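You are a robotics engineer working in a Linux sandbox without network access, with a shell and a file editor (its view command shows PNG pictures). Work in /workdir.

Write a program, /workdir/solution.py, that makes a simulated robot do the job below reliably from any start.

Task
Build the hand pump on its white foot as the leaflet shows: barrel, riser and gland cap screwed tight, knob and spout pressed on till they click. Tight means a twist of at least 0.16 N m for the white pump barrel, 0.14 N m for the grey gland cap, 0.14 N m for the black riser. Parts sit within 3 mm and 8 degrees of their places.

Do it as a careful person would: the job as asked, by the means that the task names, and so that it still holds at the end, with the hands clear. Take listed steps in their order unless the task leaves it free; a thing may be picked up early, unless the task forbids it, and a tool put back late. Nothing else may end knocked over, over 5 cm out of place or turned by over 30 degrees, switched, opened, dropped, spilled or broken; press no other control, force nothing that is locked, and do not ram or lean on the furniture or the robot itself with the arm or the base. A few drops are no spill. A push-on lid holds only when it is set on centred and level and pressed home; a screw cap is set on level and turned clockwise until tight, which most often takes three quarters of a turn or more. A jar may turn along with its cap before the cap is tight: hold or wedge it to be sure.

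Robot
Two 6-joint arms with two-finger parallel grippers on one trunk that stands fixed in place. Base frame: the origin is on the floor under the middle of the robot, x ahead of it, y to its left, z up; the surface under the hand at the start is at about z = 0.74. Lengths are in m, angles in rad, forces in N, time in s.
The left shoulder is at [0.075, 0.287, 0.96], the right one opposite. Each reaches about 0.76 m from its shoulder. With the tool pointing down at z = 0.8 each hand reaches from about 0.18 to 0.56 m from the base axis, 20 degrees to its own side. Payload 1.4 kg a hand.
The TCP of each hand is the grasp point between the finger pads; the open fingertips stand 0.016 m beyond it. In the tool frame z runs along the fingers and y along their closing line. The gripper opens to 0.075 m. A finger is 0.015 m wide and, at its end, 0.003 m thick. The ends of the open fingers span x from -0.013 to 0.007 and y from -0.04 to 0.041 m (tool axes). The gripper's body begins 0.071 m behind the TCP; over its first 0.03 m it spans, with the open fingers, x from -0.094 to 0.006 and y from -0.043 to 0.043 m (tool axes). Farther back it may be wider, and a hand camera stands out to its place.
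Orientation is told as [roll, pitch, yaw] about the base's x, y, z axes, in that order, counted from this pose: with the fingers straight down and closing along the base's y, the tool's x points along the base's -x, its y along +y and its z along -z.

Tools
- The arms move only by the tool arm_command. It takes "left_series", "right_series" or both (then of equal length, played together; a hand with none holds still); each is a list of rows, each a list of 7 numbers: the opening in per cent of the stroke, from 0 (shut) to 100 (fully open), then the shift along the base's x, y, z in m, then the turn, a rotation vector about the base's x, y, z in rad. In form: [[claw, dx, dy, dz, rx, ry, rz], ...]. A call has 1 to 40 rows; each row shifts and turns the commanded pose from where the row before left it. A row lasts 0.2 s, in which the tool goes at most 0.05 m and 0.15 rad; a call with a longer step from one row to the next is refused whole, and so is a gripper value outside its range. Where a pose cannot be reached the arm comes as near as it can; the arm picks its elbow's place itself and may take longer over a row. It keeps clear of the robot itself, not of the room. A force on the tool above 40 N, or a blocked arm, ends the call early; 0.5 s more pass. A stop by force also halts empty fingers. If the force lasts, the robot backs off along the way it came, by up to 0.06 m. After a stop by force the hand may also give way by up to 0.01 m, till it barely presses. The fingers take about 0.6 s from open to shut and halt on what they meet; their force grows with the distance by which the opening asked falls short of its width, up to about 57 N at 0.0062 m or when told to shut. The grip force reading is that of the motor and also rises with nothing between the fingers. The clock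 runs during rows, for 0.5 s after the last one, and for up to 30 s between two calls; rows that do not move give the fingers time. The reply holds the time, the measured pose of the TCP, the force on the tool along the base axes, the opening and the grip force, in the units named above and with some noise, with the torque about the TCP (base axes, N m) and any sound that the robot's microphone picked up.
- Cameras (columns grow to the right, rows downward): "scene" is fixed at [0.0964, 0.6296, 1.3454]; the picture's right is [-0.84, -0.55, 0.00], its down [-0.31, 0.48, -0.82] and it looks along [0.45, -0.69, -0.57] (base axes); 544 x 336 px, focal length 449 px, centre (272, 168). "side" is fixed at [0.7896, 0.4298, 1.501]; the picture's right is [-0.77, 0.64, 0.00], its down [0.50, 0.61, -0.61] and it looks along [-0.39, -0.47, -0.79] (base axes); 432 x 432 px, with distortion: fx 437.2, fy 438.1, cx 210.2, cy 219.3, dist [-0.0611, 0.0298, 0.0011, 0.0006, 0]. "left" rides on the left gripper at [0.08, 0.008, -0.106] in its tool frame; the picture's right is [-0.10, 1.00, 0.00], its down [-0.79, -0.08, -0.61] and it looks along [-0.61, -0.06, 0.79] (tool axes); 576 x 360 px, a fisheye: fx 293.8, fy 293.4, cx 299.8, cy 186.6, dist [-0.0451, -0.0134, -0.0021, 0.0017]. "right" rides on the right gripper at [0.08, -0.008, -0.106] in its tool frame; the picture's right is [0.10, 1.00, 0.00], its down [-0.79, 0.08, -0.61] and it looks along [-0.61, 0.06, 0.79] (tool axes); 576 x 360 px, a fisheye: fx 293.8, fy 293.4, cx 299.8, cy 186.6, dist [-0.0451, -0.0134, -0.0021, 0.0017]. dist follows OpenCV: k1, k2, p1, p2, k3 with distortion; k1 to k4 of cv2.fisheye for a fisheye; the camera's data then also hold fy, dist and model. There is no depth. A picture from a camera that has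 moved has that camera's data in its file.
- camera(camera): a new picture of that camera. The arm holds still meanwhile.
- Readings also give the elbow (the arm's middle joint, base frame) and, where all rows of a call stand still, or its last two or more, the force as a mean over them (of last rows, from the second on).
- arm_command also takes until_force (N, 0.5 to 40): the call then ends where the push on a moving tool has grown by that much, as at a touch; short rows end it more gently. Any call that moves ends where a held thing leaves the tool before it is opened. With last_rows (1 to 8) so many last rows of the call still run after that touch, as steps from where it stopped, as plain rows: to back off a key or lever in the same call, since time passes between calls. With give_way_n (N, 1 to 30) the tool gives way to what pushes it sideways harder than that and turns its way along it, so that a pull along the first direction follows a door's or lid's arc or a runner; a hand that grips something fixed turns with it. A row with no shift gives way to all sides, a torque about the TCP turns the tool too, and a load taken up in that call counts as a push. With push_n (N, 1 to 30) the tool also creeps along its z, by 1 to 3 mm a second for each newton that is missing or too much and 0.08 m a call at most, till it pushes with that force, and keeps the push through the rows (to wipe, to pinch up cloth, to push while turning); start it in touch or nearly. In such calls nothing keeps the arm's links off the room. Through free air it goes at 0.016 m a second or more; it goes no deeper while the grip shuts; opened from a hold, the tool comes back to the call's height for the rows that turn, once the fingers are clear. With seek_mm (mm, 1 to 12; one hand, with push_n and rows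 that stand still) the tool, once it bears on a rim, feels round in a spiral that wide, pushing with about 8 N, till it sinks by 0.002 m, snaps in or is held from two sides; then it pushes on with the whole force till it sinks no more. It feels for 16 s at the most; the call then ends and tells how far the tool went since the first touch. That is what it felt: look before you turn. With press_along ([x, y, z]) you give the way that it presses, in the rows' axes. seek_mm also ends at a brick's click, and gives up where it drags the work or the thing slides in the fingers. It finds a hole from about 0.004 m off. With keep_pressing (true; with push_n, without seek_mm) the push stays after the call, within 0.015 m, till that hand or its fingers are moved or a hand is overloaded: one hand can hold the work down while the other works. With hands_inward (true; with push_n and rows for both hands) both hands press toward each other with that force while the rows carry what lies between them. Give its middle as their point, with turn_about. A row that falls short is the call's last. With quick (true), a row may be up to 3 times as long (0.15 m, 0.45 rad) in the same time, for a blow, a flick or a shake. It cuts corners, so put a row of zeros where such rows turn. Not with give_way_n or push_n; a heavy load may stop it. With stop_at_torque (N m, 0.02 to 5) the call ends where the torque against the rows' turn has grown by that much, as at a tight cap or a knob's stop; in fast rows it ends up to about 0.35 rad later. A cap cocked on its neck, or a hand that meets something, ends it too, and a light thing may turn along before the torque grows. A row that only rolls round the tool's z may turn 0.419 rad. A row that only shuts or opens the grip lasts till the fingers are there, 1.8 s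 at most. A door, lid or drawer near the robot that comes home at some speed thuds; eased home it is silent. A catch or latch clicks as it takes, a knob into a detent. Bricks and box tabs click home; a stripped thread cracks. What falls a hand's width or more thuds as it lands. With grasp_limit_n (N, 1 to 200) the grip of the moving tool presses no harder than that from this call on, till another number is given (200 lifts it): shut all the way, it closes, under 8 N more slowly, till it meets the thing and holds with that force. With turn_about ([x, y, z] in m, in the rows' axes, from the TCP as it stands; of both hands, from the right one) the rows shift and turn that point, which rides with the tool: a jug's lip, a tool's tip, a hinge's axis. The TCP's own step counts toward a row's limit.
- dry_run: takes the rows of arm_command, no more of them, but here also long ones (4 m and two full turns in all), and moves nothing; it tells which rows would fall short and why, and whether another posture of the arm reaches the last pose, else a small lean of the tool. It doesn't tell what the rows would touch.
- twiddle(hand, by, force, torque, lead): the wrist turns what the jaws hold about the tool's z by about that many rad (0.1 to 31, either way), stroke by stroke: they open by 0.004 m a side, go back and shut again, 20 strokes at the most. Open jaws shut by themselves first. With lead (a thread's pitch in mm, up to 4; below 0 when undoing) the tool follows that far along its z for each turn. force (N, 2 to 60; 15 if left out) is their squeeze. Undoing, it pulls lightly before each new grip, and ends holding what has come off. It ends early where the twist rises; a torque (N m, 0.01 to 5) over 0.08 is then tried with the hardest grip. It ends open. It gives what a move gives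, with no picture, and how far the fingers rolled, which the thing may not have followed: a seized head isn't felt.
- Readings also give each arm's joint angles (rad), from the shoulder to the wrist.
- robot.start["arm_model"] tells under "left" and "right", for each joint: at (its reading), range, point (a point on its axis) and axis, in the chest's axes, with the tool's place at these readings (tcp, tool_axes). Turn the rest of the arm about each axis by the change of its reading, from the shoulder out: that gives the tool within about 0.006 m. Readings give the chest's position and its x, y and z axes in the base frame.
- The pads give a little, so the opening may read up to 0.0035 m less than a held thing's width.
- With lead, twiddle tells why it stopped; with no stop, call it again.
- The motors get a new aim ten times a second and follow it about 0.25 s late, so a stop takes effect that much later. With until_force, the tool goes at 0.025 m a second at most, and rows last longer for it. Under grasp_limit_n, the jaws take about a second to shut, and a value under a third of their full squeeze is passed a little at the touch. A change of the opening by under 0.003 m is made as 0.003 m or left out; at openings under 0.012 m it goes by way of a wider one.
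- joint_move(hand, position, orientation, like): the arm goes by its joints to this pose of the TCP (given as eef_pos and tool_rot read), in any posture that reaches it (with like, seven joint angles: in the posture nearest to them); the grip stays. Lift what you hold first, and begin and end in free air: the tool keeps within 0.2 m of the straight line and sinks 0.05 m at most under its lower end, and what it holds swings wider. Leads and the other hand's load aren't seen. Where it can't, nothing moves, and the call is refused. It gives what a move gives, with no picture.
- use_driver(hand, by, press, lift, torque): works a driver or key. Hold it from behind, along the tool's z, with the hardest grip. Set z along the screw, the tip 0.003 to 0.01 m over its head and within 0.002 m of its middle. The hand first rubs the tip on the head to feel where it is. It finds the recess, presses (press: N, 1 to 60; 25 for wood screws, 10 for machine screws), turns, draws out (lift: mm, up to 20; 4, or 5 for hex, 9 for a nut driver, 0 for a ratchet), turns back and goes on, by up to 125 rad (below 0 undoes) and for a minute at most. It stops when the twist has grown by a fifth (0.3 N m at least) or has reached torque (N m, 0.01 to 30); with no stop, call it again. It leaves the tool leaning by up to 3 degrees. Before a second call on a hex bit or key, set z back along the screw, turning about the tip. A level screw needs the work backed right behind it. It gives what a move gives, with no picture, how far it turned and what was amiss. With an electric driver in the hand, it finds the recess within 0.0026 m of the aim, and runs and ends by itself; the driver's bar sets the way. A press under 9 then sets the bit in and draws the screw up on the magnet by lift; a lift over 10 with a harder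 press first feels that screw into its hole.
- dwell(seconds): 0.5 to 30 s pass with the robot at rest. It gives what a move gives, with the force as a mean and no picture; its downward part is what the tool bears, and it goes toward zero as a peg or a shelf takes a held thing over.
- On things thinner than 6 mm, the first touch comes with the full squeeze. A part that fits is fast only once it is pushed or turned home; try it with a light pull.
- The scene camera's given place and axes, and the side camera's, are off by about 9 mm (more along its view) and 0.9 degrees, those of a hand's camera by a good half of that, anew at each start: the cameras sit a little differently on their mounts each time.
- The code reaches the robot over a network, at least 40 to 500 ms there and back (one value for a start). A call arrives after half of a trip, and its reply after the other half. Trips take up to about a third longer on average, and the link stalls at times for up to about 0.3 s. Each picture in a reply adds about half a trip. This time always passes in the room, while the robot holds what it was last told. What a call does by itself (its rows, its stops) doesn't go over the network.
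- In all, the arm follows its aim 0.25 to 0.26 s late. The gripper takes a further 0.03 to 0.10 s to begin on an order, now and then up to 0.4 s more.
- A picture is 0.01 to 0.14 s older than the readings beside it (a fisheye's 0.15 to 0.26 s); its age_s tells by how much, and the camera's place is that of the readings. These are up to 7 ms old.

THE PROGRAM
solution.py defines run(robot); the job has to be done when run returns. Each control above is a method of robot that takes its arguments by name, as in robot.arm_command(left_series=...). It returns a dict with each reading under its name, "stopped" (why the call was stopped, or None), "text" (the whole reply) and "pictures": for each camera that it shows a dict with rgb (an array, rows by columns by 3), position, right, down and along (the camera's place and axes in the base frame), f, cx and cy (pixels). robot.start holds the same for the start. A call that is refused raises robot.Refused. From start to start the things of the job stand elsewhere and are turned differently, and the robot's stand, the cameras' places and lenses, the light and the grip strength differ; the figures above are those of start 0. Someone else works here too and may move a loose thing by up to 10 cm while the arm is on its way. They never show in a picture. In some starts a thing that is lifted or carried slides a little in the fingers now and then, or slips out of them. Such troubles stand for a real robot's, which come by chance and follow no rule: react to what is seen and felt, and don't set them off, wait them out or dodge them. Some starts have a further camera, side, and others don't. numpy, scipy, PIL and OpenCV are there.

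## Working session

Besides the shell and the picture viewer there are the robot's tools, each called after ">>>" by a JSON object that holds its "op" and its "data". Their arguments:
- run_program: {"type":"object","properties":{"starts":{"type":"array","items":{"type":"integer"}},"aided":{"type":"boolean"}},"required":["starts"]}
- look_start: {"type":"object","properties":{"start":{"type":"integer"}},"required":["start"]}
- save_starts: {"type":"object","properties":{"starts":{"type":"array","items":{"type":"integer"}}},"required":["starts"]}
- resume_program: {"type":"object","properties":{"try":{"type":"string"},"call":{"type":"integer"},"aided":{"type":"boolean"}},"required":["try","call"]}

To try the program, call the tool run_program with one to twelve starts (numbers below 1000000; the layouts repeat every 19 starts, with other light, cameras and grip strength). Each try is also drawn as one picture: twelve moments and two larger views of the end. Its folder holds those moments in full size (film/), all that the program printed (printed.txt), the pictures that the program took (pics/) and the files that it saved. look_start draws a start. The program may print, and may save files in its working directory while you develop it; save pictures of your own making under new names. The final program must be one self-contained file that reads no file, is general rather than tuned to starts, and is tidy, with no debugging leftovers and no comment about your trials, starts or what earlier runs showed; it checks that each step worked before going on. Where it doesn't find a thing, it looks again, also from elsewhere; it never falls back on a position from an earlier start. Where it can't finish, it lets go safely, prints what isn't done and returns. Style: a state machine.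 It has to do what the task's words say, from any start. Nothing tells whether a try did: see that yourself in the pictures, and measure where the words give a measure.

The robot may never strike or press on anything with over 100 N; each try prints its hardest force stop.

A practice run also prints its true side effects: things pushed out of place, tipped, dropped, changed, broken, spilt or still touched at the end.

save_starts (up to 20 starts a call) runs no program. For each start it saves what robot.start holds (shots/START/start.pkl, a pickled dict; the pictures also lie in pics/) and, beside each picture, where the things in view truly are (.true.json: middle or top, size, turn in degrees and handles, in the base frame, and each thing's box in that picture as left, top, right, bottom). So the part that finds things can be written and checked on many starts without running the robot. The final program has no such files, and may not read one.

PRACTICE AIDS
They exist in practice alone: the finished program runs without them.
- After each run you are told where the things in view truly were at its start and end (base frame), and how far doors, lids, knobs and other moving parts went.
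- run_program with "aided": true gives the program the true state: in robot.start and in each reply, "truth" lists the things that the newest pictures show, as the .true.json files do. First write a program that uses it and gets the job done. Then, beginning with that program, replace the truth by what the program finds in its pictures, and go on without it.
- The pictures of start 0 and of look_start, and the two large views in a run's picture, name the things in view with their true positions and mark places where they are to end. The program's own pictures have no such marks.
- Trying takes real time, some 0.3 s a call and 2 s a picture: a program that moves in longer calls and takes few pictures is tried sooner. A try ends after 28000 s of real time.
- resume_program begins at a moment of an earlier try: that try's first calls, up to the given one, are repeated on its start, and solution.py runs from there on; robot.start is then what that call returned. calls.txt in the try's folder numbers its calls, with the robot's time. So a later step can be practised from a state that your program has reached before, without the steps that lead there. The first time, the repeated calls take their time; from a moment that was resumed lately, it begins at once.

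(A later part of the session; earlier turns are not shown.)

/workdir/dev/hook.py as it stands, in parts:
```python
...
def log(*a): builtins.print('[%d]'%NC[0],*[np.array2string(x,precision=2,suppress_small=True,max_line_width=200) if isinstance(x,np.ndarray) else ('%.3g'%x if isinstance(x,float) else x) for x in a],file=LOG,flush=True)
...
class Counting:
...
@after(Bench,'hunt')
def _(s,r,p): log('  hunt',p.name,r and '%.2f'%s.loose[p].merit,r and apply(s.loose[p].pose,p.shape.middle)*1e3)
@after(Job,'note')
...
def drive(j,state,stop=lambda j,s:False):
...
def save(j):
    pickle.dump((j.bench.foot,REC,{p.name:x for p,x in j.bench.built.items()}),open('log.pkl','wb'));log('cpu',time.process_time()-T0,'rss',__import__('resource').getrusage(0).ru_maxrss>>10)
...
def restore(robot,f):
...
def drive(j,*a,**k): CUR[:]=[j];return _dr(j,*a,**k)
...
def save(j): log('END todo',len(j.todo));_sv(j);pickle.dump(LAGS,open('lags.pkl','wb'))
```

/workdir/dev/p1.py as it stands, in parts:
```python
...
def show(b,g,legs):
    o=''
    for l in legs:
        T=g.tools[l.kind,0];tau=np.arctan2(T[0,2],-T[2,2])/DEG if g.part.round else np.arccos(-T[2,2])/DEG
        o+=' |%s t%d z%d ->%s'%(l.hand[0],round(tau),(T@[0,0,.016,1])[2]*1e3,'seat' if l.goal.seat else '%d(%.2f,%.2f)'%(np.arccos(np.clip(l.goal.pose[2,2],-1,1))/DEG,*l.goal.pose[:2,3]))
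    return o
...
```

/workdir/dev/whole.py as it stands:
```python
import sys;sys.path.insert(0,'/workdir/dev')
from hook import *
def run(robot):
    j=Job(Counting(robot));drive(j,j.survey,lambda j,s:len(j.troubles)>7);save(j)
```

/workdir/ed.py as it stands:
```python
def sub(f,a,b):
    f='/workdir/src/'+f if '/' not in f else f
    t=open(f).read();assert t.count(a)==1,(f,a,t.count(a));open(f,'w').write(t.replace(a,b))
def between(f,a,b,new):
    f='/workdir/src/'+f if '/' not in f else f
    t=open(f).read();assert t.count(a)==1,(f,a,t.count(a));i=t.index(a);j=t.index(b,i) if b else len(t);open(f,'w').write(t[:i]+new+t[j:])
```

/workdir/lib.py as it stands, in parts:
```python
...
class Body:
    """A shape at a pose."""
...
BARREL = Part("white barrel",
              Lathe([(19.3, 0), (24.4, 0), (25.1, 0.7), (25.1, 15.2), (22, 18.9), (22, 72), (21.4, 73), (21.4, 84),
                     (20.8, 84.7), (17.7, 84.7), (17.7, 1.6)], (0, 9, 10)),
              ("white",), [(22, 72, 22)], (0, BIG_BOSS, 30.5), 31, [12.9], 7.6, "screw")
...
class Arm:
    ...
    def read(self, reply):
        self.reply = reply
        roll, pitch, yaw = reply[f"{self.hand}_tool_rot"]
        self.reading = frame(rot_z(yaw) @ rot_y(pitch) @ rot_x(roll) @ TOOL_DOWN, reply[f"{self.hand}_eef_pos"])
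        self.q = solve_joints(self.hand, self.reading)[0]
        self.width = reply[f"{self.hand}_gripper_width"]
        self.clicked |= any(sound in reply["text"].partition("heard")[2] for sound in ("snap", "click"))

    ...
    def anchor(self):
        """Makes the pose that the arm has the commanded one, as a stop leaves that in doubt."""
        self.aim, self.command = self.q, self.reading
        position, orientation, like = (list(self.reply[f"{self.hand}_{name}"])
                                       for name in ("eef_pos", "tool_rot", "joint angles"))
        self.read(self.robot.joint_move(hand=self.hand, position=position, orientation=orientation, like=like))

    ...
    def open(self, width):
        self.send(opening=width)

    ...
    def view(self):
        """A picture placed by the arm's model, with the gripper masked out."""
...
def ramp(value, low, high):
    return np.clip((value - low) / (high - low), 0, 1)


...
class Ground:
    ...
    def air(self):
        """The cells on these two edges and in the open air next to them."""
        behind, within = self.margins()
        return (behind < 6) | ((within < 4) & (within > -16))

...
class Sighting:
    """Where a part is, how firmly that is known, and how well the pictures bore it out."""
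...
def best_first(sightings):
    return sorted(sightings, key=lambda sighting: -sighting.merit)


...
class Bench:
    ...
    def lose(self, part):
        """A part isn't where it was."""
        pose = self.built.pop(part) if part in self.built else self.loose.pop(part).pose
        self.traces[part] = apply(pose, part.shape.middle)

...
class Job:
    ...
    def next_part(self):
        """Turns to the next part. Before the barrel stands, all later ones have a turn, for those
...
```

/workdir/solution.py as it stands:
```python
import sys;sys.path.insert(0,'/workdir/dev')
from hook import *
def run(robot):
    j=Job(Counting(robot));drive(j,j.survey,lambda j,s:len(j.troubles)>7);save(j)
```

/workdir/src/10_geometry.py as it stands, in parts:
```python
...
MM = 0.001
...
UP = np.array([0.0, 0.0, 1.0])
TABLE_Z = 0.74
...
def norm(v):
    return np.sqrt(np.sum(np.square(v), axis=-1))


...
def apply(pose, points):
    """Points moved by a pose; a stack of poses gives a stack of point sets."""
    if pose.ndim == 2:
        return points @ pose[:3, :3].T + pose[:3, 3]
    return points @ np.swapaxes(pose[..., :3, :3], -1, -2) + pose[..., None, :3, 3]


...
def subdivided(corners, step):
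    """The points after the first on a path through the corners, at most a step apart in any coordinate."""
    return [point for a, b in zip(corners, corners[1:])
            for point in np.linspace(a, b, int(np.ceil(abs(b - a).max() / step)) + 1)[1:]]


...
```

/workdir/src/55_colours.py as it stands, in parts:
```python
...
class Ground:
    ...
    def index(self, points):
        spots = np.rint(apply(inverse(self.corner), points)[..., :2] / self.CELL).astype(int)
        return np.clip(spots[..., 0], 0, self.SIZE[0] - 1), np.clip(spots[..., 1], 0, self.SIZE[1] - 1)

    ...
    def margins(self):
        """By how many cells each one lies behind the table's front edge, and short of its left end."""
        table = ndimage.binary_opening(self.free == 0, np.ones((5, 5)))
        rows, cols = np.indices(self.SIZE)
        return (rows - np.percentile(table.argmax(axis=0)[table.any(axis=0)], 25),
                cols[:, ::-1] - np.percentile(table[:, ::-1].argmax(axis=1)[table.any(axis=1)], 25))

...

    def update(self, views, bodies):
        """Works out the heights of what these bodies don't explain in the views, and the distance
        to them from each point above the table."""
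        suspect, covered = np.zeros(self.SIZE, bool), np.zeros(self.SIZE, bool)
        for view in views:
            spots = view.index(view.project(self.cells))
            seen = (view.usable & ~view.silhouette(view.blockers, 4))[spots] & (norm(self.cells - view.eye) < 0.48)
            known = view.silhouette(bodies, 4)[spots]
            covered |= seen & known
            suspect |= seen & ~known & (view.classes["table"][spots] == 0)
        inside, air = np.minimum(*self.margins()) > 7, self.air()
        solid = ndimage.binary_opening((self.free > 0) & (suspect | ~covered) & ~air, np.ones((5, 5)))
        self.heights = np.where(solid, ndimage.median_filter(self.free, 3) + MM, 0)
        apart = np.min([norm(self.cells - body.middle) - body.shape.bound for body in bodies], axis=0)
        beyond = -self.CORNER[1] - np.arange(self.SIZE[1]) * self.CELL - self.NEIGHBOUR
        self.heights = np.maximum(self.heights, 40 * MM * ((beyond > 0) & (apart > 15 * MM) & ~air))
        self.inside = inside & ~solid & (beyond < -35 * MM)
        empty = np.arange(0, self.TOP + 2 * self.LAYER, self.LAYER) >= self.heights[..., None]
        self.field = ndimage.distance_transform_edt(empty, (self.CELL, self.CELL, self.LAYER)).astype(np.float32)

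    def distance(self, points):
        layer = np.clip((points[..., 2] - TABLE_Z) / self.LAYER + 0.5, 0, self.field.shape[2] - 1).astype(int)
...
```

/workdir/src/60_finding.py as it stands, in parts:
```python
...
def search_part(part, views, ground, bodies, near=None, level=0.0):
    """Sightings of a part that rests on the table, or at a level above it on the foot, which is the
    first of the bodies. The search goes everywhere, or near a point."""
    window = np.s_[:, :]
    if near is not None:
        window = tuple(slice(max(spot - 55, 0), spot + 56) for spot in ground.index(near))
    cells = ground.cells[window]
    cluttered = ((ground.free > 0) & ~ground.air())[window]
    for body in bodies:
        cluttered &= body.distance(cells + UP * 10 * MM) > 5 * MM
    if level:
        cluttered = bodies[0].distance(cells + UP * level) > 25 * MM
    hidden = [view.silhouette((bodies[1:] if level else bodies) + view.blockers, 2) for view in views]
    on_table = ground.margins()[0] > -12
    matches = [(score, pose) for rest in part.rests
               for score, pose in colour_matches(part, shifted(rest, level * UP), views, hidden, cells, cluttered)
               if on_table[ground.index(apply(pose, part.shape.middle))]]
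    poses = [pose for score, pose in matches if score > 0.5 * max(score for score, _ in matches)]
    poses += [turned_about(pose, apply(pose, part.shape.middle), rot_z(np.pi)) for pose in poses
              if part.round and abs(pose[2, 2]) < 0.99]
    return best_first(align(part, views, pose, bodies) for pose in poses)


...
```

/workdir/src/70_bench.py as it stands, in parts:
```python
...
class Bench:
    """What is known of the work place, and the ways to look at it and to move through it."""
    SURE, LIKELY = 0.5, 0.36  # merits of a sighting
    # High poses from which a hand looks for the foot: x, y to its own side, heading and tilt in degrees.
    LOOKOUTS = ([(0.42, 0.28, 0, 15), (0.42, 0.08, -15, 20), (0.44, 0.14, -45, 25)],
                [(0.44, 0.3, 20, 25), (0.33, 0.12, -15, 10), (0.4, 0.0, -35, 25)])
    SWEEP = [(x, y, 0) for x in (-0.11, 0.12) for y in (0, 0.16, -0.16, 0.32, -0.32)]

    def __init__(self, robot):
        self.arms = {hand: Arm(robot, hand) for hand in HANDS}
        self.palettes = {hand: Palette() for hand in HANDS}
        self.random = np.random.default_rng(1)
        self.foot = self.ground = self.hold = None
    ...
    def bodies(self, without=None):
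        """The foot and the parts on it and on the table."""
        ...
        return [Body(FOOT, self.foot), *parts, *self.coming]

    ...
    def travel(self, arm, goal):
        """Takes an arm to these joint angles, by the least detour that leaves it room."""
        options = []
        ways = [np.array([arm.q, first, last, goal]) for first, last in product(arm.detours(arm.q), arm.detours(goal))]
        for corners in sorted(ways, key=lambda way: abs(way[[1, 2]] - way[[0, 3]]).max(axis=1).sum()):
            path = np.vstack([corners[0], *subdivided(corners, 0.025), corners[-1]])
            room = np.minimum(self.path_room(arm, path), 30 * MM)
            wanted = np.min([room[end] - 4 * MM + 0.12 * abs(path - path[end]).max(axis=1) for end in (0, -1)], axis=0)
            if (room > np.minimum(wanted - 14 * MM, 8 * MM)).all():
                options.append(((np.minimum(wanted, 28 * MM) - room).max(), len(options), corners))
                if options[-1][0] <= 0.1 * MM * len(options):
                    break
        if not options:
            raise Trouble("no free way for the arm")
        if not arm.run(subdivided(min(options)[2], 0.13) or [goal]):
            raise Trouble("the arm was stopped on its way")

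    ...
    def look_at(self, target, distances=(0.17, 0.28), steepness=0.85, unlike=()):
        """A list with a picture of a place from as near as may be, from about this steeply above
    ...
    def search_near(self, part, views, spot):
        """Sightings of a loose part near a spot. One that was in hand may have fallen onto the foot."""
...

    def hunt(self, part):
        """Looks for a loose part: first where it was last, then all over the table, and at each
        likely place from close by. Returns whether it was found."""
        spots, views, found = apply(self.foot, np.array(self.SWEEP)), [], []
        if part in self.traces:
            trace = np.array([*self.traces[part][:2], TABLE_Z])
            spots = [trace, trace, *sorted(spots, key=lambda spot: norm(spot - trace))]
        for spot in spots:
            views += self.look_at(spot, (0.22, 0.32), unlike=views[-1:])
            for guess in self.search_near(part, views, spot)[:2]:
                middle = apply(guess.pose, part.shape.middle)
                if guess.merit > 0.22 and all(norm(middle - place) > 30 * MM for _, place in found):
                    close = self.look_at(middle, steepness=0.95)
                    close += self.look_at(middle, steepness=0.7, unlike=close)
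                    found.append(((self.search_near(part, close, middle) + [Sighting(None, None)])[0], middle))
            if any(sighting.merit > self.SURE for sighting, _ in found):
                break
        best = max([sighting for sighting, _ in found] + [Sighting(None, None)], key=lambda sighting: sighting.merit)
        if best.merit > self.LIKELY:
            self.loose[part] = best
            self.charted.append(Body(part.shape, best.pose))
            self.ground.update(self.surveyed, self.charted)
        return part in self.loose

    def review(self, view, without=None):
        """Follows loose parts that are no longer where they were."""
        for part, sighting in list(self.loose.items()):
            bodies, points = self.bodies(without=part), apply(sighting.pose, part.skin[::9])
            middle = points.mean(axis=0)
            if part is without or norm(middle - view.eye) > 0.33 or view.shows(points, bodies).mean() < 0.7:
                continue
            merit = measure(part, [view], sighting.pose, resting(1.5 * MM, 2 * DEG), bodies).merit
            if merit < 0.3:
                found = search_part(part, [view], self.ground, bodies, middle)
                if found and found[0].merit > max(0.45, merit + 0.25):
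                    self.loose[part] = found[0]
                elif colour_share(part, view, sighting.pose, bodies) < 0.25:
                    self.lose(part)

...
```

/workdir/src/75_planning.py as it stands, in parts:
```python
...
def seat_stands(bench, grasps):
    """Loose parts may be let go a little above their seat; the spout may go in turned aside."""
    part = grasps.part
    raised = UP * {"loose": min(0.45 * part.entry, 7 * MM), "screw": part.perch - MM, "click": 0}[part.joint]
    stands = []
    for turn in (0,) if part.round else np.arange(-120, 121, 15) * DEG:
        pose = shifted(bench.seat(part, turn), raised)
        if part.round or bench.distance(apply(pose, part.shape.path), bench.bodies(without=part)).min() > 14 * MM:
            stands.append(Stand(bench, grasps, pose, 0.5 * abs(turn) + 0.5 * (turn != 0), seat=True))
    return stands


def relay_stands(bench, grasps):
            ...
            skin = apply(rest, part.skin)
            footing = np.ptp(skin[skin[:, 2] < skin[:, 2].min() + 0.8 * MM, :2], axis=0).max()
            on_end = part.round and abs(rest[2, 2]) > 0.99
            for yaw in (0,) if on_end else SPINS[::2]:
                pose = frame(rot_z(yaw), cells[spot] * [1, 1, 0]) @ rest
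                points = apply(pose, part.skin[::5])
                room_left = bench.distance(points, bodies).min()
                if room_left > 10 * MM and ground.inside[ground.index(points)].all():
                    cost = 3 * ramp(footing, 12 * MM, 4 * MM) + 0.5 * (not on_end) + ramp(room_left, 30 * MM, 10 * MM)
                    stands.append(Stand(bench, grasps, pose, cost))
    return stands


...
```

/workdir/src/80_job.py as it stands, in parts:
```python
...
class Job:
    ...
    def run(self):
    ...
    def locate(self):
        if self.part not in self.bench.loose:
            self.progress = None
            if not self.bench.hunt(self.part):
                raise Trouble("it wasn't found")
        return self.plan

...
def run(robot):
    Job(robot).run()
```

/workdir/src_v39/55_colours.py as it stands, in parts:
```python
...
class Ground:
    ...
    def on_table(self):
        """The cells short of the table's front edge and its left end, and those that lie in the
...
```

View /workdir/runs/041_start143/film.png

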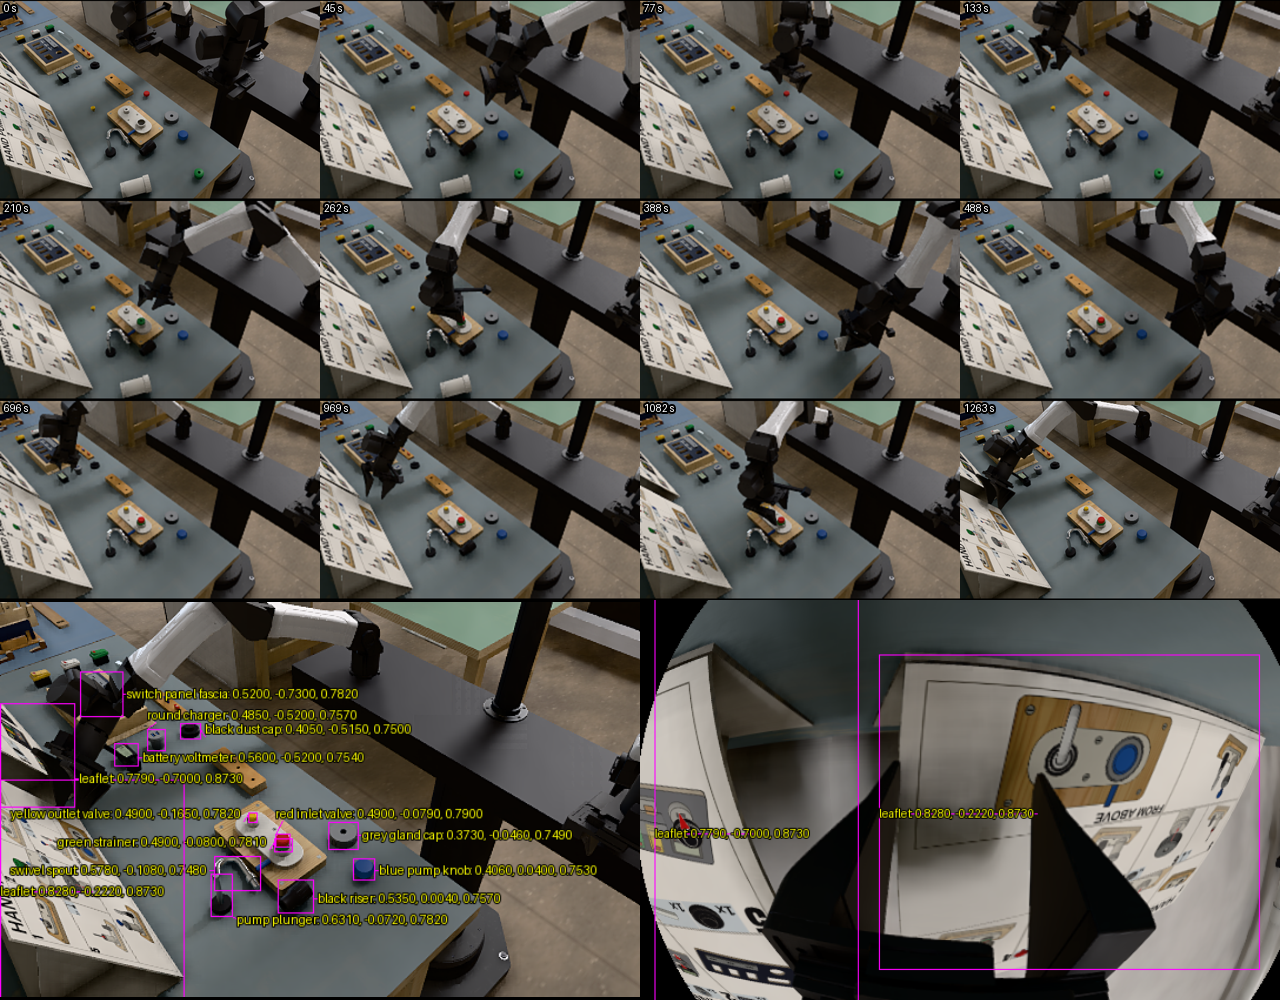

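```bash
cd /workdir && grep -l "left the tool\|slipped out" runs/0[34]*/log.txt | tr '\n' ' '; echo; for f in $(grep -l "left the tool\|slipped out" runs/03[5-9]*/log.txt runs/04*/log.txt); do echo "== $f"; grep -m2 -B3 -A6 "left the tool\|slipped out" $f | grep -v "settle\|straight" | cut -c1-120 | sed 's/  */ /g' | head -12; done 2>/dev/null | head -90
```

```text
runs/030_start6/log.txt runs/035_start7/log.txt runs/037_start52/log.txt runs/037_start53/log.txt runs/038_start11/log.txt runs/040_start141/log.txt runs/041_start143/log.txt 
== runs/035_start7/log.txt
[334] stroke right tilt 10 arc -105 w 26 op 49 z 87
[341] tw 4 4 4 0 2 3 4
[343] STOP stopped in row 2 (right hand): the held thing left the tool; the commanded pose is now the measured one
[351] tw 4 7 6 7 4 8 7
[362] tw 3 7 7 10 5 6 7
[366] STOP stopped in row 1 (right hand): the held thing left the tool; the commanded pose is now the measured one
[374] tw 3 5 5 4 6 4 2
[385] tw 7 4 11 6 6 2 5
[396] tw 7 9 5 5 8 10 5
[400] STOP stopped in row 2 (right hand): the held thing left the tool; the commanded pose is now the measured one
[408] tw 12 8 6 6 5 5 5
[419] tw 9 9 6 7 0 4 6
== runs/037_start52/log.txt
[189] tw 5 2 5 6 3 5 6
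[200] tw 9 6 4 7 4 6 6
[211] tw 5 4 6 7 3 10 6
[216] STOP stopped in row 4 (left hand): the held thing left the tool; the commanded pose is now the measured one
[217] tw 
[217] TROUBLE the hand was stopped in a stroke
[217] RECOVER barrel 
[220] VERIFY barrel 
[221] built 0.58 254 [ 0.2 0.1 35.9] [0. 0.] yaw 58
[223] built 0.58 464 [ 0.2 0.1 35.7] [0.1 0.2] yaw 58
== runs/037_start53/log.txt
[694] grip 38 10.7 30.9
[695] STOP stopped in row 10 (right hand): the held thing left the tool; the commanded pose is now the measured one
[696] TROUBLE it slipped out
[696] RECOVER spout 
[705] hunt spout 0.58 [643.93 -82.69 747.94]
[705] APPROACH spout |r t90 z47 ->seat
[707] APPROACH spout |r t90 z40 ->93(0.53,-0.11) |r t80 z44 ->seat
[710] APPROACH spout |r t90 z40 ->93(0.44,-0.17) |r t90 z47 ->seat
[713] TROUBLE no grasp takes it to its place
== runs/038_start11/log.txt
[438] hold 0.781 [ 2. 0.7 -0.2 -1.3 -6.1 1.6] foot [False]
[438] SET_DOWN riser |r t94 z47 ->99(0.38,-0.02) |r t70 z43 ->seat
[439] STOP stopped in row 24 (right hand): the held thing left the tool; the commanded pose is now the measured one
[440] TROUBLE the arm was stopped on its way
[440] RECOVER riser 
[489] hunt black riser 0.49 [334.75 -75.41 789.88]
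[489] APPROACH riser |r t60 z10 ->seat
[492] TROUBLE it is no longer there
[492] RECOVER riser 
== runs/040_start141/log.txt
[359] stroke right tilt 10 arc -105 w 26 op 49 z 87
[366] tw 1 7 4 2 3 6 3
[375] tw 2 9 5 2 8 9 7
[379] STOP stopped in row 2 (right hand): the held thing left the tool; the commanded pose is now the measured one
[387] tw 8 6 7 5 6 9 7
[392] STOP stopped in row 6 (right hand): the held thing left the tool; the commanded pose is now the measured one
[393] tw 
[393] TROUBLE the hand was stopped in a stroke
[393] RECOVER riser 
[396] VERIFY riser 
[397] built 0.78 117 [ 0.1 -0.2 36.7] [ 0.2 -0. ] yaw 75
[399] built 0.80 237 [-0. -0.3 36.8] [ 0.3 -0. ] yaw 73
== runs/041_start143/log.txt
[166] hold 0.824 [-0.3 0.1 0.6 0.3 -0.7 -0.5] foot [False]
[166] SET_IN barrel |l t79 z52 ->seat
[167] STOP stopped in row 5 (left hand): the held thing left the tool; the commanded pose is now the measured one
[168] TROUBLE the arm was stopped on its way
[168] RECOVER barrel 
[169] SOUND heard: thud, thud
[236] hunt white barrel 0.48 [ 676.12 -523.7 763.55]
[236] TROUBLE no grasp takes it to its place
[236] RECOVER barrel 
```

```bash
cd /workdir && cat > e.py <<'E'
from ed import *
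sub('10_geometry.py','int(np.ceil(abs(b - a).max() / step)) + 1','int(np.ceil((abs(b - a) / step).max())) + 1')
sub('70_bench.py','''        if not arm.run(subdivided(min(options)[2], 0.13) or [goal]):
''','''        pace = self.CARRYING_PACE if self.hold and self.hold.arm is arm else self.PACE
        if not arm.run(subdivided(min(options)[2], pace) or [goal]):
''')
sub('70_bench.py','''    SURE, LIKELY = 0.5, 0.36  # merits of a sighting
''','''    SURE, LIKELY = 0.5, 0.36  # merits of a sighting
    PACE, CARRYING_PACE = 0.13, np.repeat([0.03, 0.06], 3)  # joint angles in a row; a part that slips shouldn't fly
''')
sub('55_colours.py','''    def update(self, views, bodies):''','''    def bulky(self, bodies):
        """The cells of things much bigger than any part, such as the leaflet, other than these bodies."""
        solid = self.free > 0
        for body in bodies:
            solid &= body.distance(self.cells + UP * 10 * MM) > 15 * MM
        labels = ndimage.label(ndimage.binary_opening(solid, np.ones((5, 5))))[0]
        return (labels > 0) & (np.bincount(labels.ravel())[labels] * self.CELL ** 2 > 0.02)

    def update(self, views, bodies):''')
between('70_bench.py','    def hunt(self, part):','    def review(','''    def inspect(self, part, place):
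        """The best sighting of a part in two close looks at a place. If it was elsewhere when the
        table was mapped, it can't be where something bulky stands."""
        close = self.look_at(place, steepness=0.95)
        close += self.look_at(place, steepness=0.7, unlike=close)
        found = self.search_near(part, close, place)
        if any(body.shape is part.shape for body in self.charted):
            bulky = self.ground.bulky(self.bodies())
            found = [sighting for sighting in found
                     if bulky[self.ground.index(apply(sighting.pose, part.skin))].mean() < 0.5]
        return found[0] if found else Sighting(None, None)

    def hunt(self, part, enough):
        """Looks for a loose part: first where it was last, then all over the table, till a sighting
        has enough merit. Returns whether it was found."""
        spots, views, places, best = apply(self.foot, np.array(self.SWEEP)), [], [], Sighting(None, None)
        if part in self.traces:
            trace = np.array([*self.traces[part][:2], TABLE_Z])
            spots = [trace, trace, *sorted(spots, key=lambda spot: norm(spot - trace))]
        for spot in spots:
            views += self.look_at(spot, (0.22, 0.32), unlike=views[-1:])
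            for guess in self.search_near(part, views, spot)[:2]:
                middle = apply(guess.pose, part.shape.middle)
                if guess.merit > 0.22 and all(norm(middle - place) > 30 * MM for place in places):
                    places.append(middle)
                    best = best_first([best, self.inspect(part, middle)])[0]
            if best.merit > enough:
                break
        if best.merit > self.LIKELY:
            self.loose[part] = best
            self.charted.append(Body(part.shape, best.pose))
            self.ground.update(self.surveyed, self.charted)
        return part in self.loose

''')
sub('80_job.py','''        if self.part not in self.bench.loose:
            self.progress = None
            if not self.bench.hunt(self.part):
''','''        """Finds the part where it isn't known. The more went wrong, the more a sighting has to show."""
        if self.part not in self.bench.loose:
            self.progress = None
            if not self.bench.hunt(self.part, Bench.SURE + 0.025 * max(len(self.troubles) - 1, 0)):
''')
sub('75_planning.py','''    stands = []
    for _ in range(12):''','''    brink = ramp(np.minimum(*ground.margins())[::4, ::4] * ground.CELL, 0.11, 0.03)
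    stands = []
    for _ in range(12):''')
sub('75_planning.py','''                    cost = 3 * ramp(footing, 12 * MM, 4 * MM) + 0.5 * (not on_end) + ramp(room_left, 30 * MM, 10 * MM)
''','''                    cost = (3 * ramp(footing, 12 * MM, 4 * MM) + 0.5 * (not on_end)
                            + ramp(room_left, 30 * MM, 10 * MM) + brink[spot])
''')
sub('/workdir/dev/hook.py',"def _(s,r,p): log('  hunt'","def _(s,r,p,*a): log('  hunt'")
E
python e.py && python build.py && python -c "import lib" && awk 'length>120{print FILENAME":"FNR":"$0}' src/*.py; cat dev/res.py; cat dev/util.py | head -40; ls runs/041_start143/*.ck
```

```text
# res.py run ck [stop_todo]: writes a solution.py that resumes from a checkpoint
import sys,re
run,ck=sys.argv[1:3];left=sys.argv[3] if len(sys.argv)>3 else '0'
open('/workdir/solution.py','w').write('''import sys;sys.path.insert(0,'/workdir/dev')
from hook import *
def run(robot):
    j=restore(Counting(robot),'/workdir/runs/%s/%s.ck');drive(j,j.next_part,lambda j,s:len(j.troubles)>7 or 0<len(j.todo)<=%s);save(j)
'''%(run,ck,left))
print(run,re.search(r'\[(\d+)\] CK %s\n'%ck,open('/workdir/runs/%s/log.txt'%run).read()).group(1))
import sys;sys.path.insert(0,'/workdir')
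from lib import *
import pickle,time,glob,os
np.set_printoptions(precision=4,suppress=True,linewidth=170)
def pack(v,a=None,**k):
    d=dict(rgb=v.rgb,usable=v.usable,pose=v.pose,focal=v.focal,centre=v.centre,lens=v.lens,**k)
    if a: d.update(hand=a.hand,q=a.q,tr=a.trailing,mount=a.model.mount,width=a.width,tool=a.tool)
    return d
def unpack(d):
    v=View(dict(rgb=d['rgb'],f=d['focal'][0],fy=d['focal'][1],cx=d['centre'][0],cy=d['centre'][1],model='fisheye',dist=d['lens'],right=[1,0,0],down=[0,1,0],along=[0,0,1],position=[0,0,0]))
    v.pose=d['pose'];v.usable=d['usable'];v.d=d;return v
def draw(v,bodies,s=2,at=None,R=70,blockers=(),pts=()):
    im=cv2.resize((255*(v.rgb[...,::-1]/255.)**.75).astype(np.uint8),None,fx=s,fy=s,interpolation=cv2.INTER_CUBIC)
    L=[apply(b.pose,v.outline(b,blockers)[0]) for b in bodies]+list(pts)
    for P,c in zip(L,[(0,0,255),(0,255,255),(255,0,255),(0,255,0),(255,255,0)]*9):
        for u in (v.project(P)+.5)*s-.5: cv2.circle(im,(int(u[0]*16),int(u[1]*16)),13,c,-1,cv2.LINE_AA,4)
    if at is not None:
        u=np.rint(v.project(np.array(at))*s).astype(int);r=int(R*s);u=np.clip(u,0,[im.shape[1],im.shape[0]]);im=cv2.copyMakeBorder(im,r,r,r,r,0)[u[1]:u[1]+2*r,u[0]:u[0]+2*r]
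    return im[::-1,::-1].copy()
def sheet(ims,cols,f='/workdir/v/a.png'):
    H=max(i.shape[0] for i in ims);W=max(i.shape[1] for i in ims)
    ims=[cv2.copyMakeBorder(i,0,H-i.shape[0],0,W-i.shape[1],0) for i in ims]
    while len(ims)%cols: ims.append(ims[0]*0)
    cv2.imwrite(f,np.vstack([np.hstack(ims[i:i+cols]) for i in range(0,len(ims),cols)]))
class FakeArm:
    def __init__(s,h): s.hand=h;s.model=ArmModel(h)
    def load(s,d):
        s.q=d['q'];s.trailing=d['tr'];s.model.mount=d['mount'];v=unpack(d);v.pose=s.model.tool(s.q,s.trailing)@s.model.mount;return v
def plot(series,w=430,h=280,title=''):
    im=np.full((h,w,3),255,np.uint8);S=[np.asarray(s,float) for s in series];S=[s if s.ndim==2 else np.c_[np.arange(len(s)),s] for s in S]
    al=np.vstack(S);lo,hi=al.min(0),al.max(0)+1e-9;f=lambda p:np.rint(np.c_[35+(p[:,0]-lo[0])/(hi[0]-lo[0])*(w-40),h-15-(p[:,1]-lo[1])/(hi[1]-lo[1])*(h-25)]).astype(np.int32)
    for ax in (0,1):
        st=10**np.floor(np.log10((hi-lo)[ax]/2));st*=2 if (hi-lo)[ax]/st>10 else 1
        for t in np.arange(np.ceil(lo[ax]/st)*st,hi[ax],st):
            p=np.array([lo,hi]);p[:,ax]=t;u=f(p);cv2.line(im,tuple(u[0]),tuple(u[1]),(220,220,220));cv2.putText(im,'%g'%round(t,6),(0,u[0,1]+4) if ax else (u[0,0]-8,h-2),0,.35,(0,0,0))
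    for s,c in zip(S,[(200,0,0),(0,0,220),(0,150,0),(150,0,150),(0,140,200),(0,0,0)]*3):
        u=f(s);cv2.polylines(im,[u],False,c,1,cv2.LINE_AA)
        for p in u:cv2.circle(im,tuple(p),1,c,-1)
    cv2.putText(im,title,(40,12),0,.4,(0,0,0));return im
runs/041_start143/0.ck
runs/041_start143/1.ck
runs/041_start143/2.ck
runs/041_start143/3a.ck
runs/041_start143/3b.ck
runs/041_start143/3c.ck
runs/041_start143/3d.ck
runs/041_start143/3e.ck
runs/041_start143/3f.ck
```

```bash
cd /workdir && cat > dev/lost.py <<'E'
import sys;sys.path.insert(0,'/workdir/dev')
from hook import *
def run(robot):
    j=restore(Counting(robot),'/workdir/runs/041_start143/3f.ck');b=j.bench
    for a in b.arms.values():
        a.read(robot.start);a.anchor();a.opening=.075
    j.next_part();b.lose(BARREL);b.handled.add(BARREL);b.traces[BARREL]=np.array([.36,.14,.8]);j.troubles=['x']*8
    drive(j,j.locate);save(j)
E
cp dev/lost.py solution.py
```

```text
(no output)
```

>>> {"op": "resume_program", "data": {"try": "041_start143", "call": 170}}

```text
start 143: the program ran to its end; ended at 1021 s after 182 calls; force stops 0; side effects: pump barrel on the floor; picture: runs/042_start143/film.png
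truly, at the start (base frame, m): green strainer middle [0.478, 0.181, 0.751], turned -125.0 degrees; red inlet valve middle [0.361, -0.202, 0.751], turned 127.0 degrees; yellow outlet valve middle [0.566, -0.277, 0.751], turned -45.0 degrees; pump plunger middle [0.631, -0.072, 0.782], turned 137.0 degrees; white pump barrel middle [0.652, 0.088, 0.764], turned -28.0 degrees; black riser middle [0.535, 0.004, 0.757], turned 93.0 degrees; grey gland cap middle [0.373, -0.046, 0.749], turned -130.0 degrees; blue pump knob middle [0.406, 0.045, 0.753], turned 102.0 degrees; swivel spout middle [0.578, -0.108, 0.748], turned -99.0 degrees; black dust cap middle [0.405, -0.515, 0.75], turned -90.0 degrees; round charger middle [0.485, -0.52, 0.757], turned -90.0 degrees; battery voltmeter middle [0.56, -0.52, 0.754], turned -90.0 degrees
truly, at the end (base frame, m): green strainer middle [0.49, -0.08, 0.781], turned -172.0 degrees; red inlet valve middle [0.49, -0.079, 0.79], turned 67.0 degrees; yellow outlet valve middle [0.49, -0.165, 0.782], turned 47.0 degrees; pump plunger middle [0.631, -0.072, 0.782], turned 137.0 degrees; white pump barrel middle [0.804, 0.184, 0.024], turned 8.0 degrees; black riser middle [0.535, 0.004, 0.757], turned 93.0 degrees; grey gland cap middle [0.373, -0.046, 0.749], turned -130.0 degrees; blue pump knob middle [0.406, 0.04, 0.753], turned 104.0 degrees; swivel spout middle [0.578, -0.108, 0.748], turned -99.0 degrees; black dust cap middle [0.405, -0.515, 0.75], turned -90.0 degrees; round charger middle [0.485, -0.52, 0.757], turned -90.0 degrees; red blade fuse middle [0.385, -0.597, 0.754], turned -90.0 degrees; battery voltmeter middle [0.56, -0.52, 0.754], turned -90.0 degrees; blue blade fuse middle [0.385, -0.645, 0.754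], turned -90.0 degrees; orange blade fuse middle [0.385, -0.693, 0.754], turned -90.0 degrees
```

```bash
cd /workdir; ls -d runs/042*; grep -v "settle\|straight" runs/042*/log.txt | cut -c1-140 | head -40
```

```text
runs/042_start143
[209]   hunt white barrel 0.60 [266.21  -2.13 793.48]
[209] APPROACH barrel  |r t20 z38 ->seat
[211] TROUBLE it is no longer there
[211] RECOVER barrel 
[275]   hunt white barrel 0.38 [ 456.83 -136.3   787.43]
[275] APPROACH barrel  |r t60 z42 ->seat
[282] TROUBLE it moved away
[282] RECOVER barrel 
[285] APPROACH barrel  |r t70 z32 ->seat
[291] TROUBLE it moved away
[291] RECOVER barrel 
[294] APPROACH barrel  |r t70 z55 ->seat
[301] TROUBLE it moved away
[301] RECOVER barrel 
[304] APPROACH barrel  |r t70 z66 ->seat
[313]   grip 38 0 7.1
[313] TROUBLE the fingers missed it
[313] RECOVER barrel 
[316] FINISH barrel 
[317] END todo 6
[317] cpu 148 rss 556
```

```bash
cd /workdir && python - <<'E'
import glob,re,collections
R=collections.defaultdict(list)
for f in sorted(glob.glob('runs/03[3-9]*/log.txt')+glob.glob('runs/04*/log.txt')):
    L=open(f).read().split('\n')[:3000]
    for i,l in enumerate(L):
        m=re.search(r'hunt (.*) (0\.\d\d) ',l)
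        if m:
            name=m.group(1).split()[-1];res='?'
            for k in L[i+1:]:
                if ' hunt ' in k and name in k: res='-';break
                if ('SET_IN '+name in k) or ('SET_DOWN '+name in k): res='+';break
                if 'TROUBLE' in k and 'no grasp' in k: res='g';break
            R[m.group(1)].append(m.group(2)[1:]+res)
for k,v in R.items(): print(k,' '.join(sorted(v)))
E
```

```text
spout .36? .39? .39g .50+ .51+ .56+ .58g .60+ .62+ .63+ .64+ .66+
green strainer .64g .65+ .67g .67g .68+ .68g .69g .75+ .76+ .77g .78+ .78g
white barrel .38? .43g .48g .49+ .50- .56? .60- .67+ .68+ .70+ .75g .76+ .78+
red inlet valve .73+ .76+ .77g .79g .84+
yellow outlet valve .49+ .77+ .77+ .78+
black riser .42- .46- .48- .48- .49- .50g .52? .54- .57? .64+ .66+
blue knob .83+
```

```bash
cd /workdir && cat > e.py <<'E'
from ed import *
between('60_finding.py','''    cluttered = ((ground.free > 0)''','''    hidden = [view.silh''','''    if level:
        cluttered = bodies[0].distance(cells + UP * level) > 25 * MM
        borne = bodies[0].distance(ground.cells + UP * level) < 15 * MM
    else:
        cluttered = ((ground.free > 0) & ~ground.air())[window]
        for body in bodies:
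            cluttered &= body.distance(cells + UP * 10 * MM) > 5 * MM
        borne = ground.margins()[0] > -8
''')
sub('60_finding.py','''    on_table = ground.margins()[0] > -12
''','')
sub('60_finding.py','if on_table[ground','if borne[ground')
sub('70_bench.py','SURE, LIKELY = 0.5, 0.36','SURE, LIKELY = 0.5, 0.44')
E
python e.py && python build.py && python -c "import lib" && cp dev/whole.py solution.py && sed -i 's/lambda j,s:len(j.troubles)>7)/lambda j,s:len(j.troubles)>9)/' solution.py && cat solution.py | tail -1
```

```text
    j=Job(Counting(robot));drive(j,j.survey,lambda j,s:len(j.troubles)>9);save(j)
```

>>> {"op": "run_program", "data": {"starts": [143,147,149,153,156,162]}}

```text
start 143: the program ran to its end; ended at 2478 s after 944 calls; force stops 0; side effects: pump spout is still touched; picture: runs/043_start143/film.png
truly, at the start (base frame, m): green strainer middle [0.478, 0.181, 0.751], turned -125.0 degrees; red inlet valve middle [0.361, -0.202, 0.751], turned 127.0 degrees; yellow outlet valve middle [0.566, -0.277, 0.751], turned -45.0 degrees; pump plunger middle [0.631, -0.072, 0.782], turned 137.0 degrees; white pump barrel middle [0.652, 0.088, 0.764], turned -28.0 degrees; black riser middle [0.535, 0.004, 0.757], turned 93.0 degrees; grey gland cap middle [0.373, -0.046, 0.749], turned -130.0 degrees; blue pump knob middle [0.406, 0.045, 0.753], turned 102.0 degrees; swivel spout middle [0.578, -0.108, 0.748], turned -99.0 degrees; black dust cap middle [0.405, -0.515, 0.75], turned -90.0 degrees; round charger middle [0.485, -0.52, 0.757], turned -90.0 degrees; battery voltmeter middle [0.56, -0.52, 0.754], turned -90.0 degrees
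truly, at the end (base frame, m): red inlet valve middle [0.49, -0.08, 0.79], turned -158.0 degrees; yellow outlet valve middle [0.489, -0.166, 0.782], turned 0.0 degrees; pump plunger middle [0.49, -0.08, 0.853], turned 139.0 degrees; white pump barrel middle [0.49, -0.08, 0.813], turned 117.0 degrees; black riser middle [0.49, -0.165, 0.796], turned -87.0 degrees; grey gland cap middle [0.49, -0.08, 0.852], turned -131.0 degrees; blue pump knob middle [0.489, -0.08, 0.896], turned 85.0 degrees; swivel spout middle [0.577, -0.108, 0.749], turned -124.0 degrees; leaflet middle [0.805, -0.227, 0.873], turned -99.0 degrees; battery voltmeter middle [0.56, -0.52, 0.754], turned -90.0 degrees; round charger middle [0.485, -0.52, 0.757], turned -90.0 degrees; black dust cap middle [0.405, -0.515, 0.75], turned -90.0 degrees

start 147: the program ran to its end; ended at 1961 s after 750 calls; force stops 0; side effects: none; picture: runs/043_start147/film.png
truly, at the start (base frame, m): green strainer middle [0.35, 0.399, 0.751], turned -105.0 degrees; red inlet valve middle [0.536, -0.201, 0.751], turned -128.0 degrees; yellow outlet valve middle [0.465, -0.137, 0.751], turned 96.0 degrees; pump plunger middle [0.491, 0.33, 0.782], turned 21.0 degrees; white pump barrel middle [0.637, 0.181, 0.764], turned 139.0 degrees; black riser middle [0.541, -0.093, 0.757], turned -148.0 degrees; grey gland cap middle [0.395, 0.069, 0.749], turned 43.0 degrees; blue pump knob middle [0.381, 0.342, 0.753], turned 98.0 degrees; swivel spout middle [0.383, -0.229, 0.748], turned -52.0 degrees; blue blade fuse middle [0.385, -0.445, 0.754], turned -90.0 degrees; red blade fuse middle [0.385, -0.397, 0.754], turned -90.0 degrees; orange blade fuse middle [0.385, -0.493, 0.754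], turned -90.0 degrees; black dust cap middle [0.405, -0.315, 0.75], turned -90.0 degrees; round charger middle [0.485, -0.32, 0.757], turned -90.0 degrees; switch panel fascia middle [0.52, -0.53, 0.782], turned -90.0 degrees; battery voltmeter middle [0.56, -0.32, 0.754], turned -90.0 degrees
truly, at the end (base frame, m): green strainer middle [0.49, 0.12, 0.781], turned 158.0 degrees; red inlet valve middle [0.49, 0.12, 0.79], turned -18.0 degrees; yellow outlet valve middle [0.491, 0.035, 0.782], turned 117.0 degrees; pump plunger middle [0.49, 0.12, 0.853], turned -3.0 degrees; white pump barrel middle [0.49, 0.12, 0.813], turned 97.0 degrees; black riser middle [0.49, 0.035, 0.796], turned 119.0 degrees; grey gland cap middle [0.49, 0.12, 0.852], turned 46.0 degrees; blue pump knob middle [0.489, 0.121, 0.896], turned 73.0 degrees; swivel spout middle [0.469, 0.035, 0.854], turned -91.0 degrees; red blade fuse middle [0.385, -0.397, 0.754], turned -90.0 degrees; blue blade fuse middle [0.385, -0.445, 0.754], turned -90.0 degrees; black dust cap middle [0.405, -0.315, 0.75], turned -90.0 degrees; orange blade fuse middle [0.385, -0.493, 0.754], turned -90.0 degrees; round charger middle [0.485, -0.32, 0.757], turned -90.0 degrees; switch panel fascia middle [0.52, -0.53, 0.782], turned -90.0 degrees; battery voltmeter middle [0.56, -0.32, 0.754], turned -90.0 degrees

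start 149: the program ran to its end; ended at 1783 s after 761 calls; force stops 0; side effects: none; picture: runs/043_start149/film.png
truly, at the start (base frame, m): green strainer middle [0.625, -0.055, 0.751], turned 97.0 degrees; red inlet valve middle [0.382, -0.039, 0.751], turned -109.0 degrees; yellow outlet valve middle [0.583, 0.075, 0.751], turned -171.0 degrees; pump plunger middle [0.381, 0.33, 0.782], turned -115.0 degrees; white pump barrel middle [0.616, 0.257, 0.764], turned 12.0 degrees; black riser middle [0.378, 0.067, 0.757], turned 72.0 degrees; grey gland cap middle [0.435, 0.237, 0.749], turned -175.0 degrees; blue pump knob middle [0.519, 0.204, 0.753], turned -166.0 degrees; swivel spout middle [0.465, -0.168, 0.748], turned 62.0 degrees; red blade fuse middle [0.385, -0.447, 0.754], turned -90.0 degrees; blue blade fuse middle [0.385, -0.495, 0.754], turned -90.0 degrees; orange blade fuse middle [0.385, -0.543, 0.754], turned -90.0 degrees; black dust cap middle [0.405, -0.365, 0.75], turned -90.0 degrees; round charger middle [0.485, -0.37, 0.757], turned -90.0 degrees; switch panel fascia middle [0.52, -0.58, 0.782], turned -90.0 degrees; battery voltmeter middle [0.56, -0.37, 0.754], turned -90.0 degrees
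truly, at the end (base frame, m): green strainer middle [0.49, 0.07, 0.781], turned 120.0 degrees; red inlet valve middle [0.489, 0.07, 0.79], turned -20.0 degrees; yellow outlet valve middle [0.49, -0.015, 0.782], turned -170.0 degrees; pump plunger middle [0.491, 0.07, 0.853], turned -147.0 degrees; white pump barrel middle [0.49, 0.07, 0.813], turned 151.0 degrees; black riser middle [0.49, -0.015, 0.796], turned 143.0 degrees; grey gland cap middle [0.49, 0.07, 0.852], turned 153.0 degrees; blue pump knob middle [0.491, 0.07, 0.896], turned 177.0 degrees; swivel spout middle [0.469, -0.016, 0.854], turned -88.0 degrees; black dust cap middle [0.405, -0.365, 0.75], turned -90.0 degrees; red blade fuse middle [0.385, -0.447, 0.754], turned -90.0 degrees; blue blade fuse middle [0.385, -0.495, 0.754], turned -90.0 degrees; round charger middle [0.485, -0.37, 0.757], turned -90.0 degrees; orange blade fuse middle [0.385, -0.543, 0.754], turned -90.0 degrees; battery voltmeter middle [0.56, -0.37, 0.754], turned -90.0 degrees; switch panel fascia middle [0.52, -0.58, 0.782], turned -90.0 degrees

start 153: the program ran to its end; ended at 2261 s after 852 calls; force stops 1, the hardest at 40 N; side effects: none; picture: runs/043_start153/film.png
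truly, at the start (base frame, m): green strainer middle [0.468, 0.392, 0.751], turned -128.0 degrees; red inlet valve middle [0.42, -0.138, 0.751], turned 165.0 degrees; yellow outlet valve middle [0.438, 0.038, 0.751], turned 149.0 degrees; pump plunger middle [0.573, 0.293, 0.782], turned -99.0 degrees; white pump barrel middle [0.731, 0.104, 0.764], turned -118.0 degrees; black riser middle [0.603, -0.034, 0.757], turned -84.0 degrees; grey gland cap middle [0.472, 0.313, 0.749], turned -79.0 degrees; blue pump knob middle [0.471, 0.174, 0.753], turned -28.0 degrees; swivel spout middle [0.485, 0.121, 0.748], turned 32.0 degrees; black dust cap middle [0.505, -0.265, 0.75], turned -90.0 degrees; red blade fuse middle [0.485, -0.347, 0.754], turned -90.0 degrees
truly, at the end (base frame, m): green strainer middle [0.589, 0.17, 0.781], turned -156.0 degrees; red inlet valve middle [0.589, 0.17, 0.79], turned 73.0 degrees; yellow outlet valve middle [0.59, 0.084, 0.782], turned 164.0 degrees; pump plunger middle [0.59, 0.169, 0.853], turned -120.0 degrees; white pump barrel middle [0.59, 0.17, 0.813], turned 61.0 degrees; black riser middle [0.59, 0.085, 0.796], turned -180.0 degrees; grey gland cap middle [0.59, 0.17, 0.852], turned -101.0 degrees; blue pump knob middle [0.59, 0.169, 0.896], turned -26.0 degrees; swivel spout middle [0.569, 0.086, 0.854], turned -92.0 degrees; blue blade fuse middle [0.485, -0.395, 0.754], turned -90.0 degrees; red blade fuse middle [0.485, -0.347, 0.754], turned -90.0 degrees; orange blade fuse middle [0.485, -0.443, 0.754], turned -90.0 degrees; black dust cap middle [0.505, -0.265, 0.75], turned -90.0 degrees; round charger middle [0.585, -0.27, 0.757], turned -90.0 degrees; switch panel fascia middle [0.62, -0.48, 0.782], turned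 -90.0 degrees; battery voltmeter middle [0.66, -0.27, 0.754], turned -90.0 degrees

start 156: the program ran to its end; ended at 1953 s after 827 calls; force stops 0; side effects: none; picture: runs/043_start156/film.png
truly, at the start (base frame, m): green strainer middle [0.442, -0.293, 0.751], turned -146.0 degrees; red inlet valve middle [0.443, 0.001, 0.751], turned -95.0 degrees; yellow outlet valve middle [0.498, 0.075, 0.751], turned -94.0 degrees; pump plunger middle [0.565, 0.147, 0.782], turned 143.0 degrees; white pump barrel middle [0.745, 0.23, 0.764], turned 174.0 degrees; black riser middle [0.433, -0.195, 0.757], turned 48.0 degrees; grey gland cap middle [0.452, -0.058, 0.749], turned 177.0 degrees; blue pump knob middle [0.498, 0.158, 0.753], turned 85.0 degrees; swivel spout middle [0.508, -0.305, 0.748], turned -54.0 degrees; red blade fuse middle [0.485, -0.497, 0.754], turned -90.0 degrees; blue blade fuse middle [0.485, -0.545, 0.754], turned -90.0 degrees; orange blade fuse middle [0.485, -0.593, 0.754], turned -90.0 degrees; black dust cap middle [0.505, -0.415, 0.75], turned -90.0 degrees; round charger middle [0.585, -0.42, 0.757], turned -90.0 degrees; switch panel fascia middle [0.62, -0.63, 0.782], turned -90.0 degrees
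truly, at the end (base frame, m): green strainer middle [0.589, 0.02, 0.781], turned -120.0 degrees; red inlet valve middle [0.59, 0.02, 0.79], turned -83.0 degrees; yellow outlet valve middle [0.59, -0.066, 0.782], turned -95.0 degrees; pump plunger middle [0.591, 0.02, 0.853], turned 130.0 degrees; white pump barrel middle [0.59, 0.02, 0.813], turned -122.0 degrees; black riser middle [0.59, -0.065, 0.796], turned 143.0 degrees; grey gland cap middle [0.59, 0.02, 0.852], turned -167.0 degrees; blue pump knob middle [0.591, 0.02, 0.896], turned 67.0 degrees; swivel spout middle [0.569, -0.066, 0.854], turned -88.0 degrees; black dust cap middle [0.505, -0.415, 0.75], turned -90.0 degrees; red blade fuse middle [0.485, -0.497, 0.754], turned -90.0 degrees; blue blade fuse middle [0.485, -0.545, 0.754], turned -90.0 degrees; round charger middle [0.585, -0.42, 0.757], turned -90.0 degrees; orange blade fuse middle [0.485, -0.593, 0.754], turned -90.0 degrees; battery voltmeter middle [0.66, -0.42, 0.754], turned -90.0 degrees; switch panel fascia middle [0.62, -0.63, 0.782], turned -90.0 degrees

start 162: the program ran to its end; ended at 2403 s after 923 calls; force stops 0; side effects: none; picture: runs/043_start162/film.png
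truly, at the start (base frame, m): green strainer middle [0.478, 0.181, 0.751], turned -125.0 degrees; red inlet valve middle [0.361, -0.202, 0.751], turned 127.0 degrees; yellow outlet valve middle [0.566, -0.277, 0.751], turned -45.0 degrees; pump plunger middle [0.631, -0.072, 0.782], turned 137.0 degrees; white pump barrel middle [0.652, 0.088, 0.764], turned -28.0 degrees; black riser middle [0.535, 0.004, 0.757], turned 93.0 degrees; grey gland cap middle [0.373, -0.046, 0.749], turned -130.0 degrees; blue pump knob middle [0.406, 0.045, 0.753], turned 102.0 degrees; swivel spout middle [0.578, -0.108, 0.748], turned -99.0 degrees
truly, at the end (base frame, m): green strainer middle [0.49, -0.08, 0.781], turned -171.0 degrees; red inlet valve middle [0.49, -0.08, 0.79], turned -157.0 degrees; yellow outlet valve middle [0.49, -0.166, 0.782], turned 38.0 degrees; pump plunger middle [0.491, -0.08, 0.853], turned 132.0 degrees; white pump barrel middle [0.49, -0.08, 0.813], turned 45.0 degrees; black riser middle [0.49, -0.165, 0.796], turned -105.0 degrees; grey gland cap middle [0.49, -0.08, 0.852], turned -147.0 degrees; blue pump knob middle [0.491, -0.08, 0.896], turned 85.0 degrees; swivel spout middle [0.576, -0.107, 0.748], turned -96.0 degrees; leaflet middle [0.805, -0.227, 0.873], turned -99.0 degrees; battery voltmeter middle [0.56, -0.52, 0.754], turned -90.0 degrees; round charger middle [0.485, -0.52, 0.757], turned -90.0 degrees; black dust cap middle [0.405, -0.515, 0.75], turned -90.0 degrees
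```

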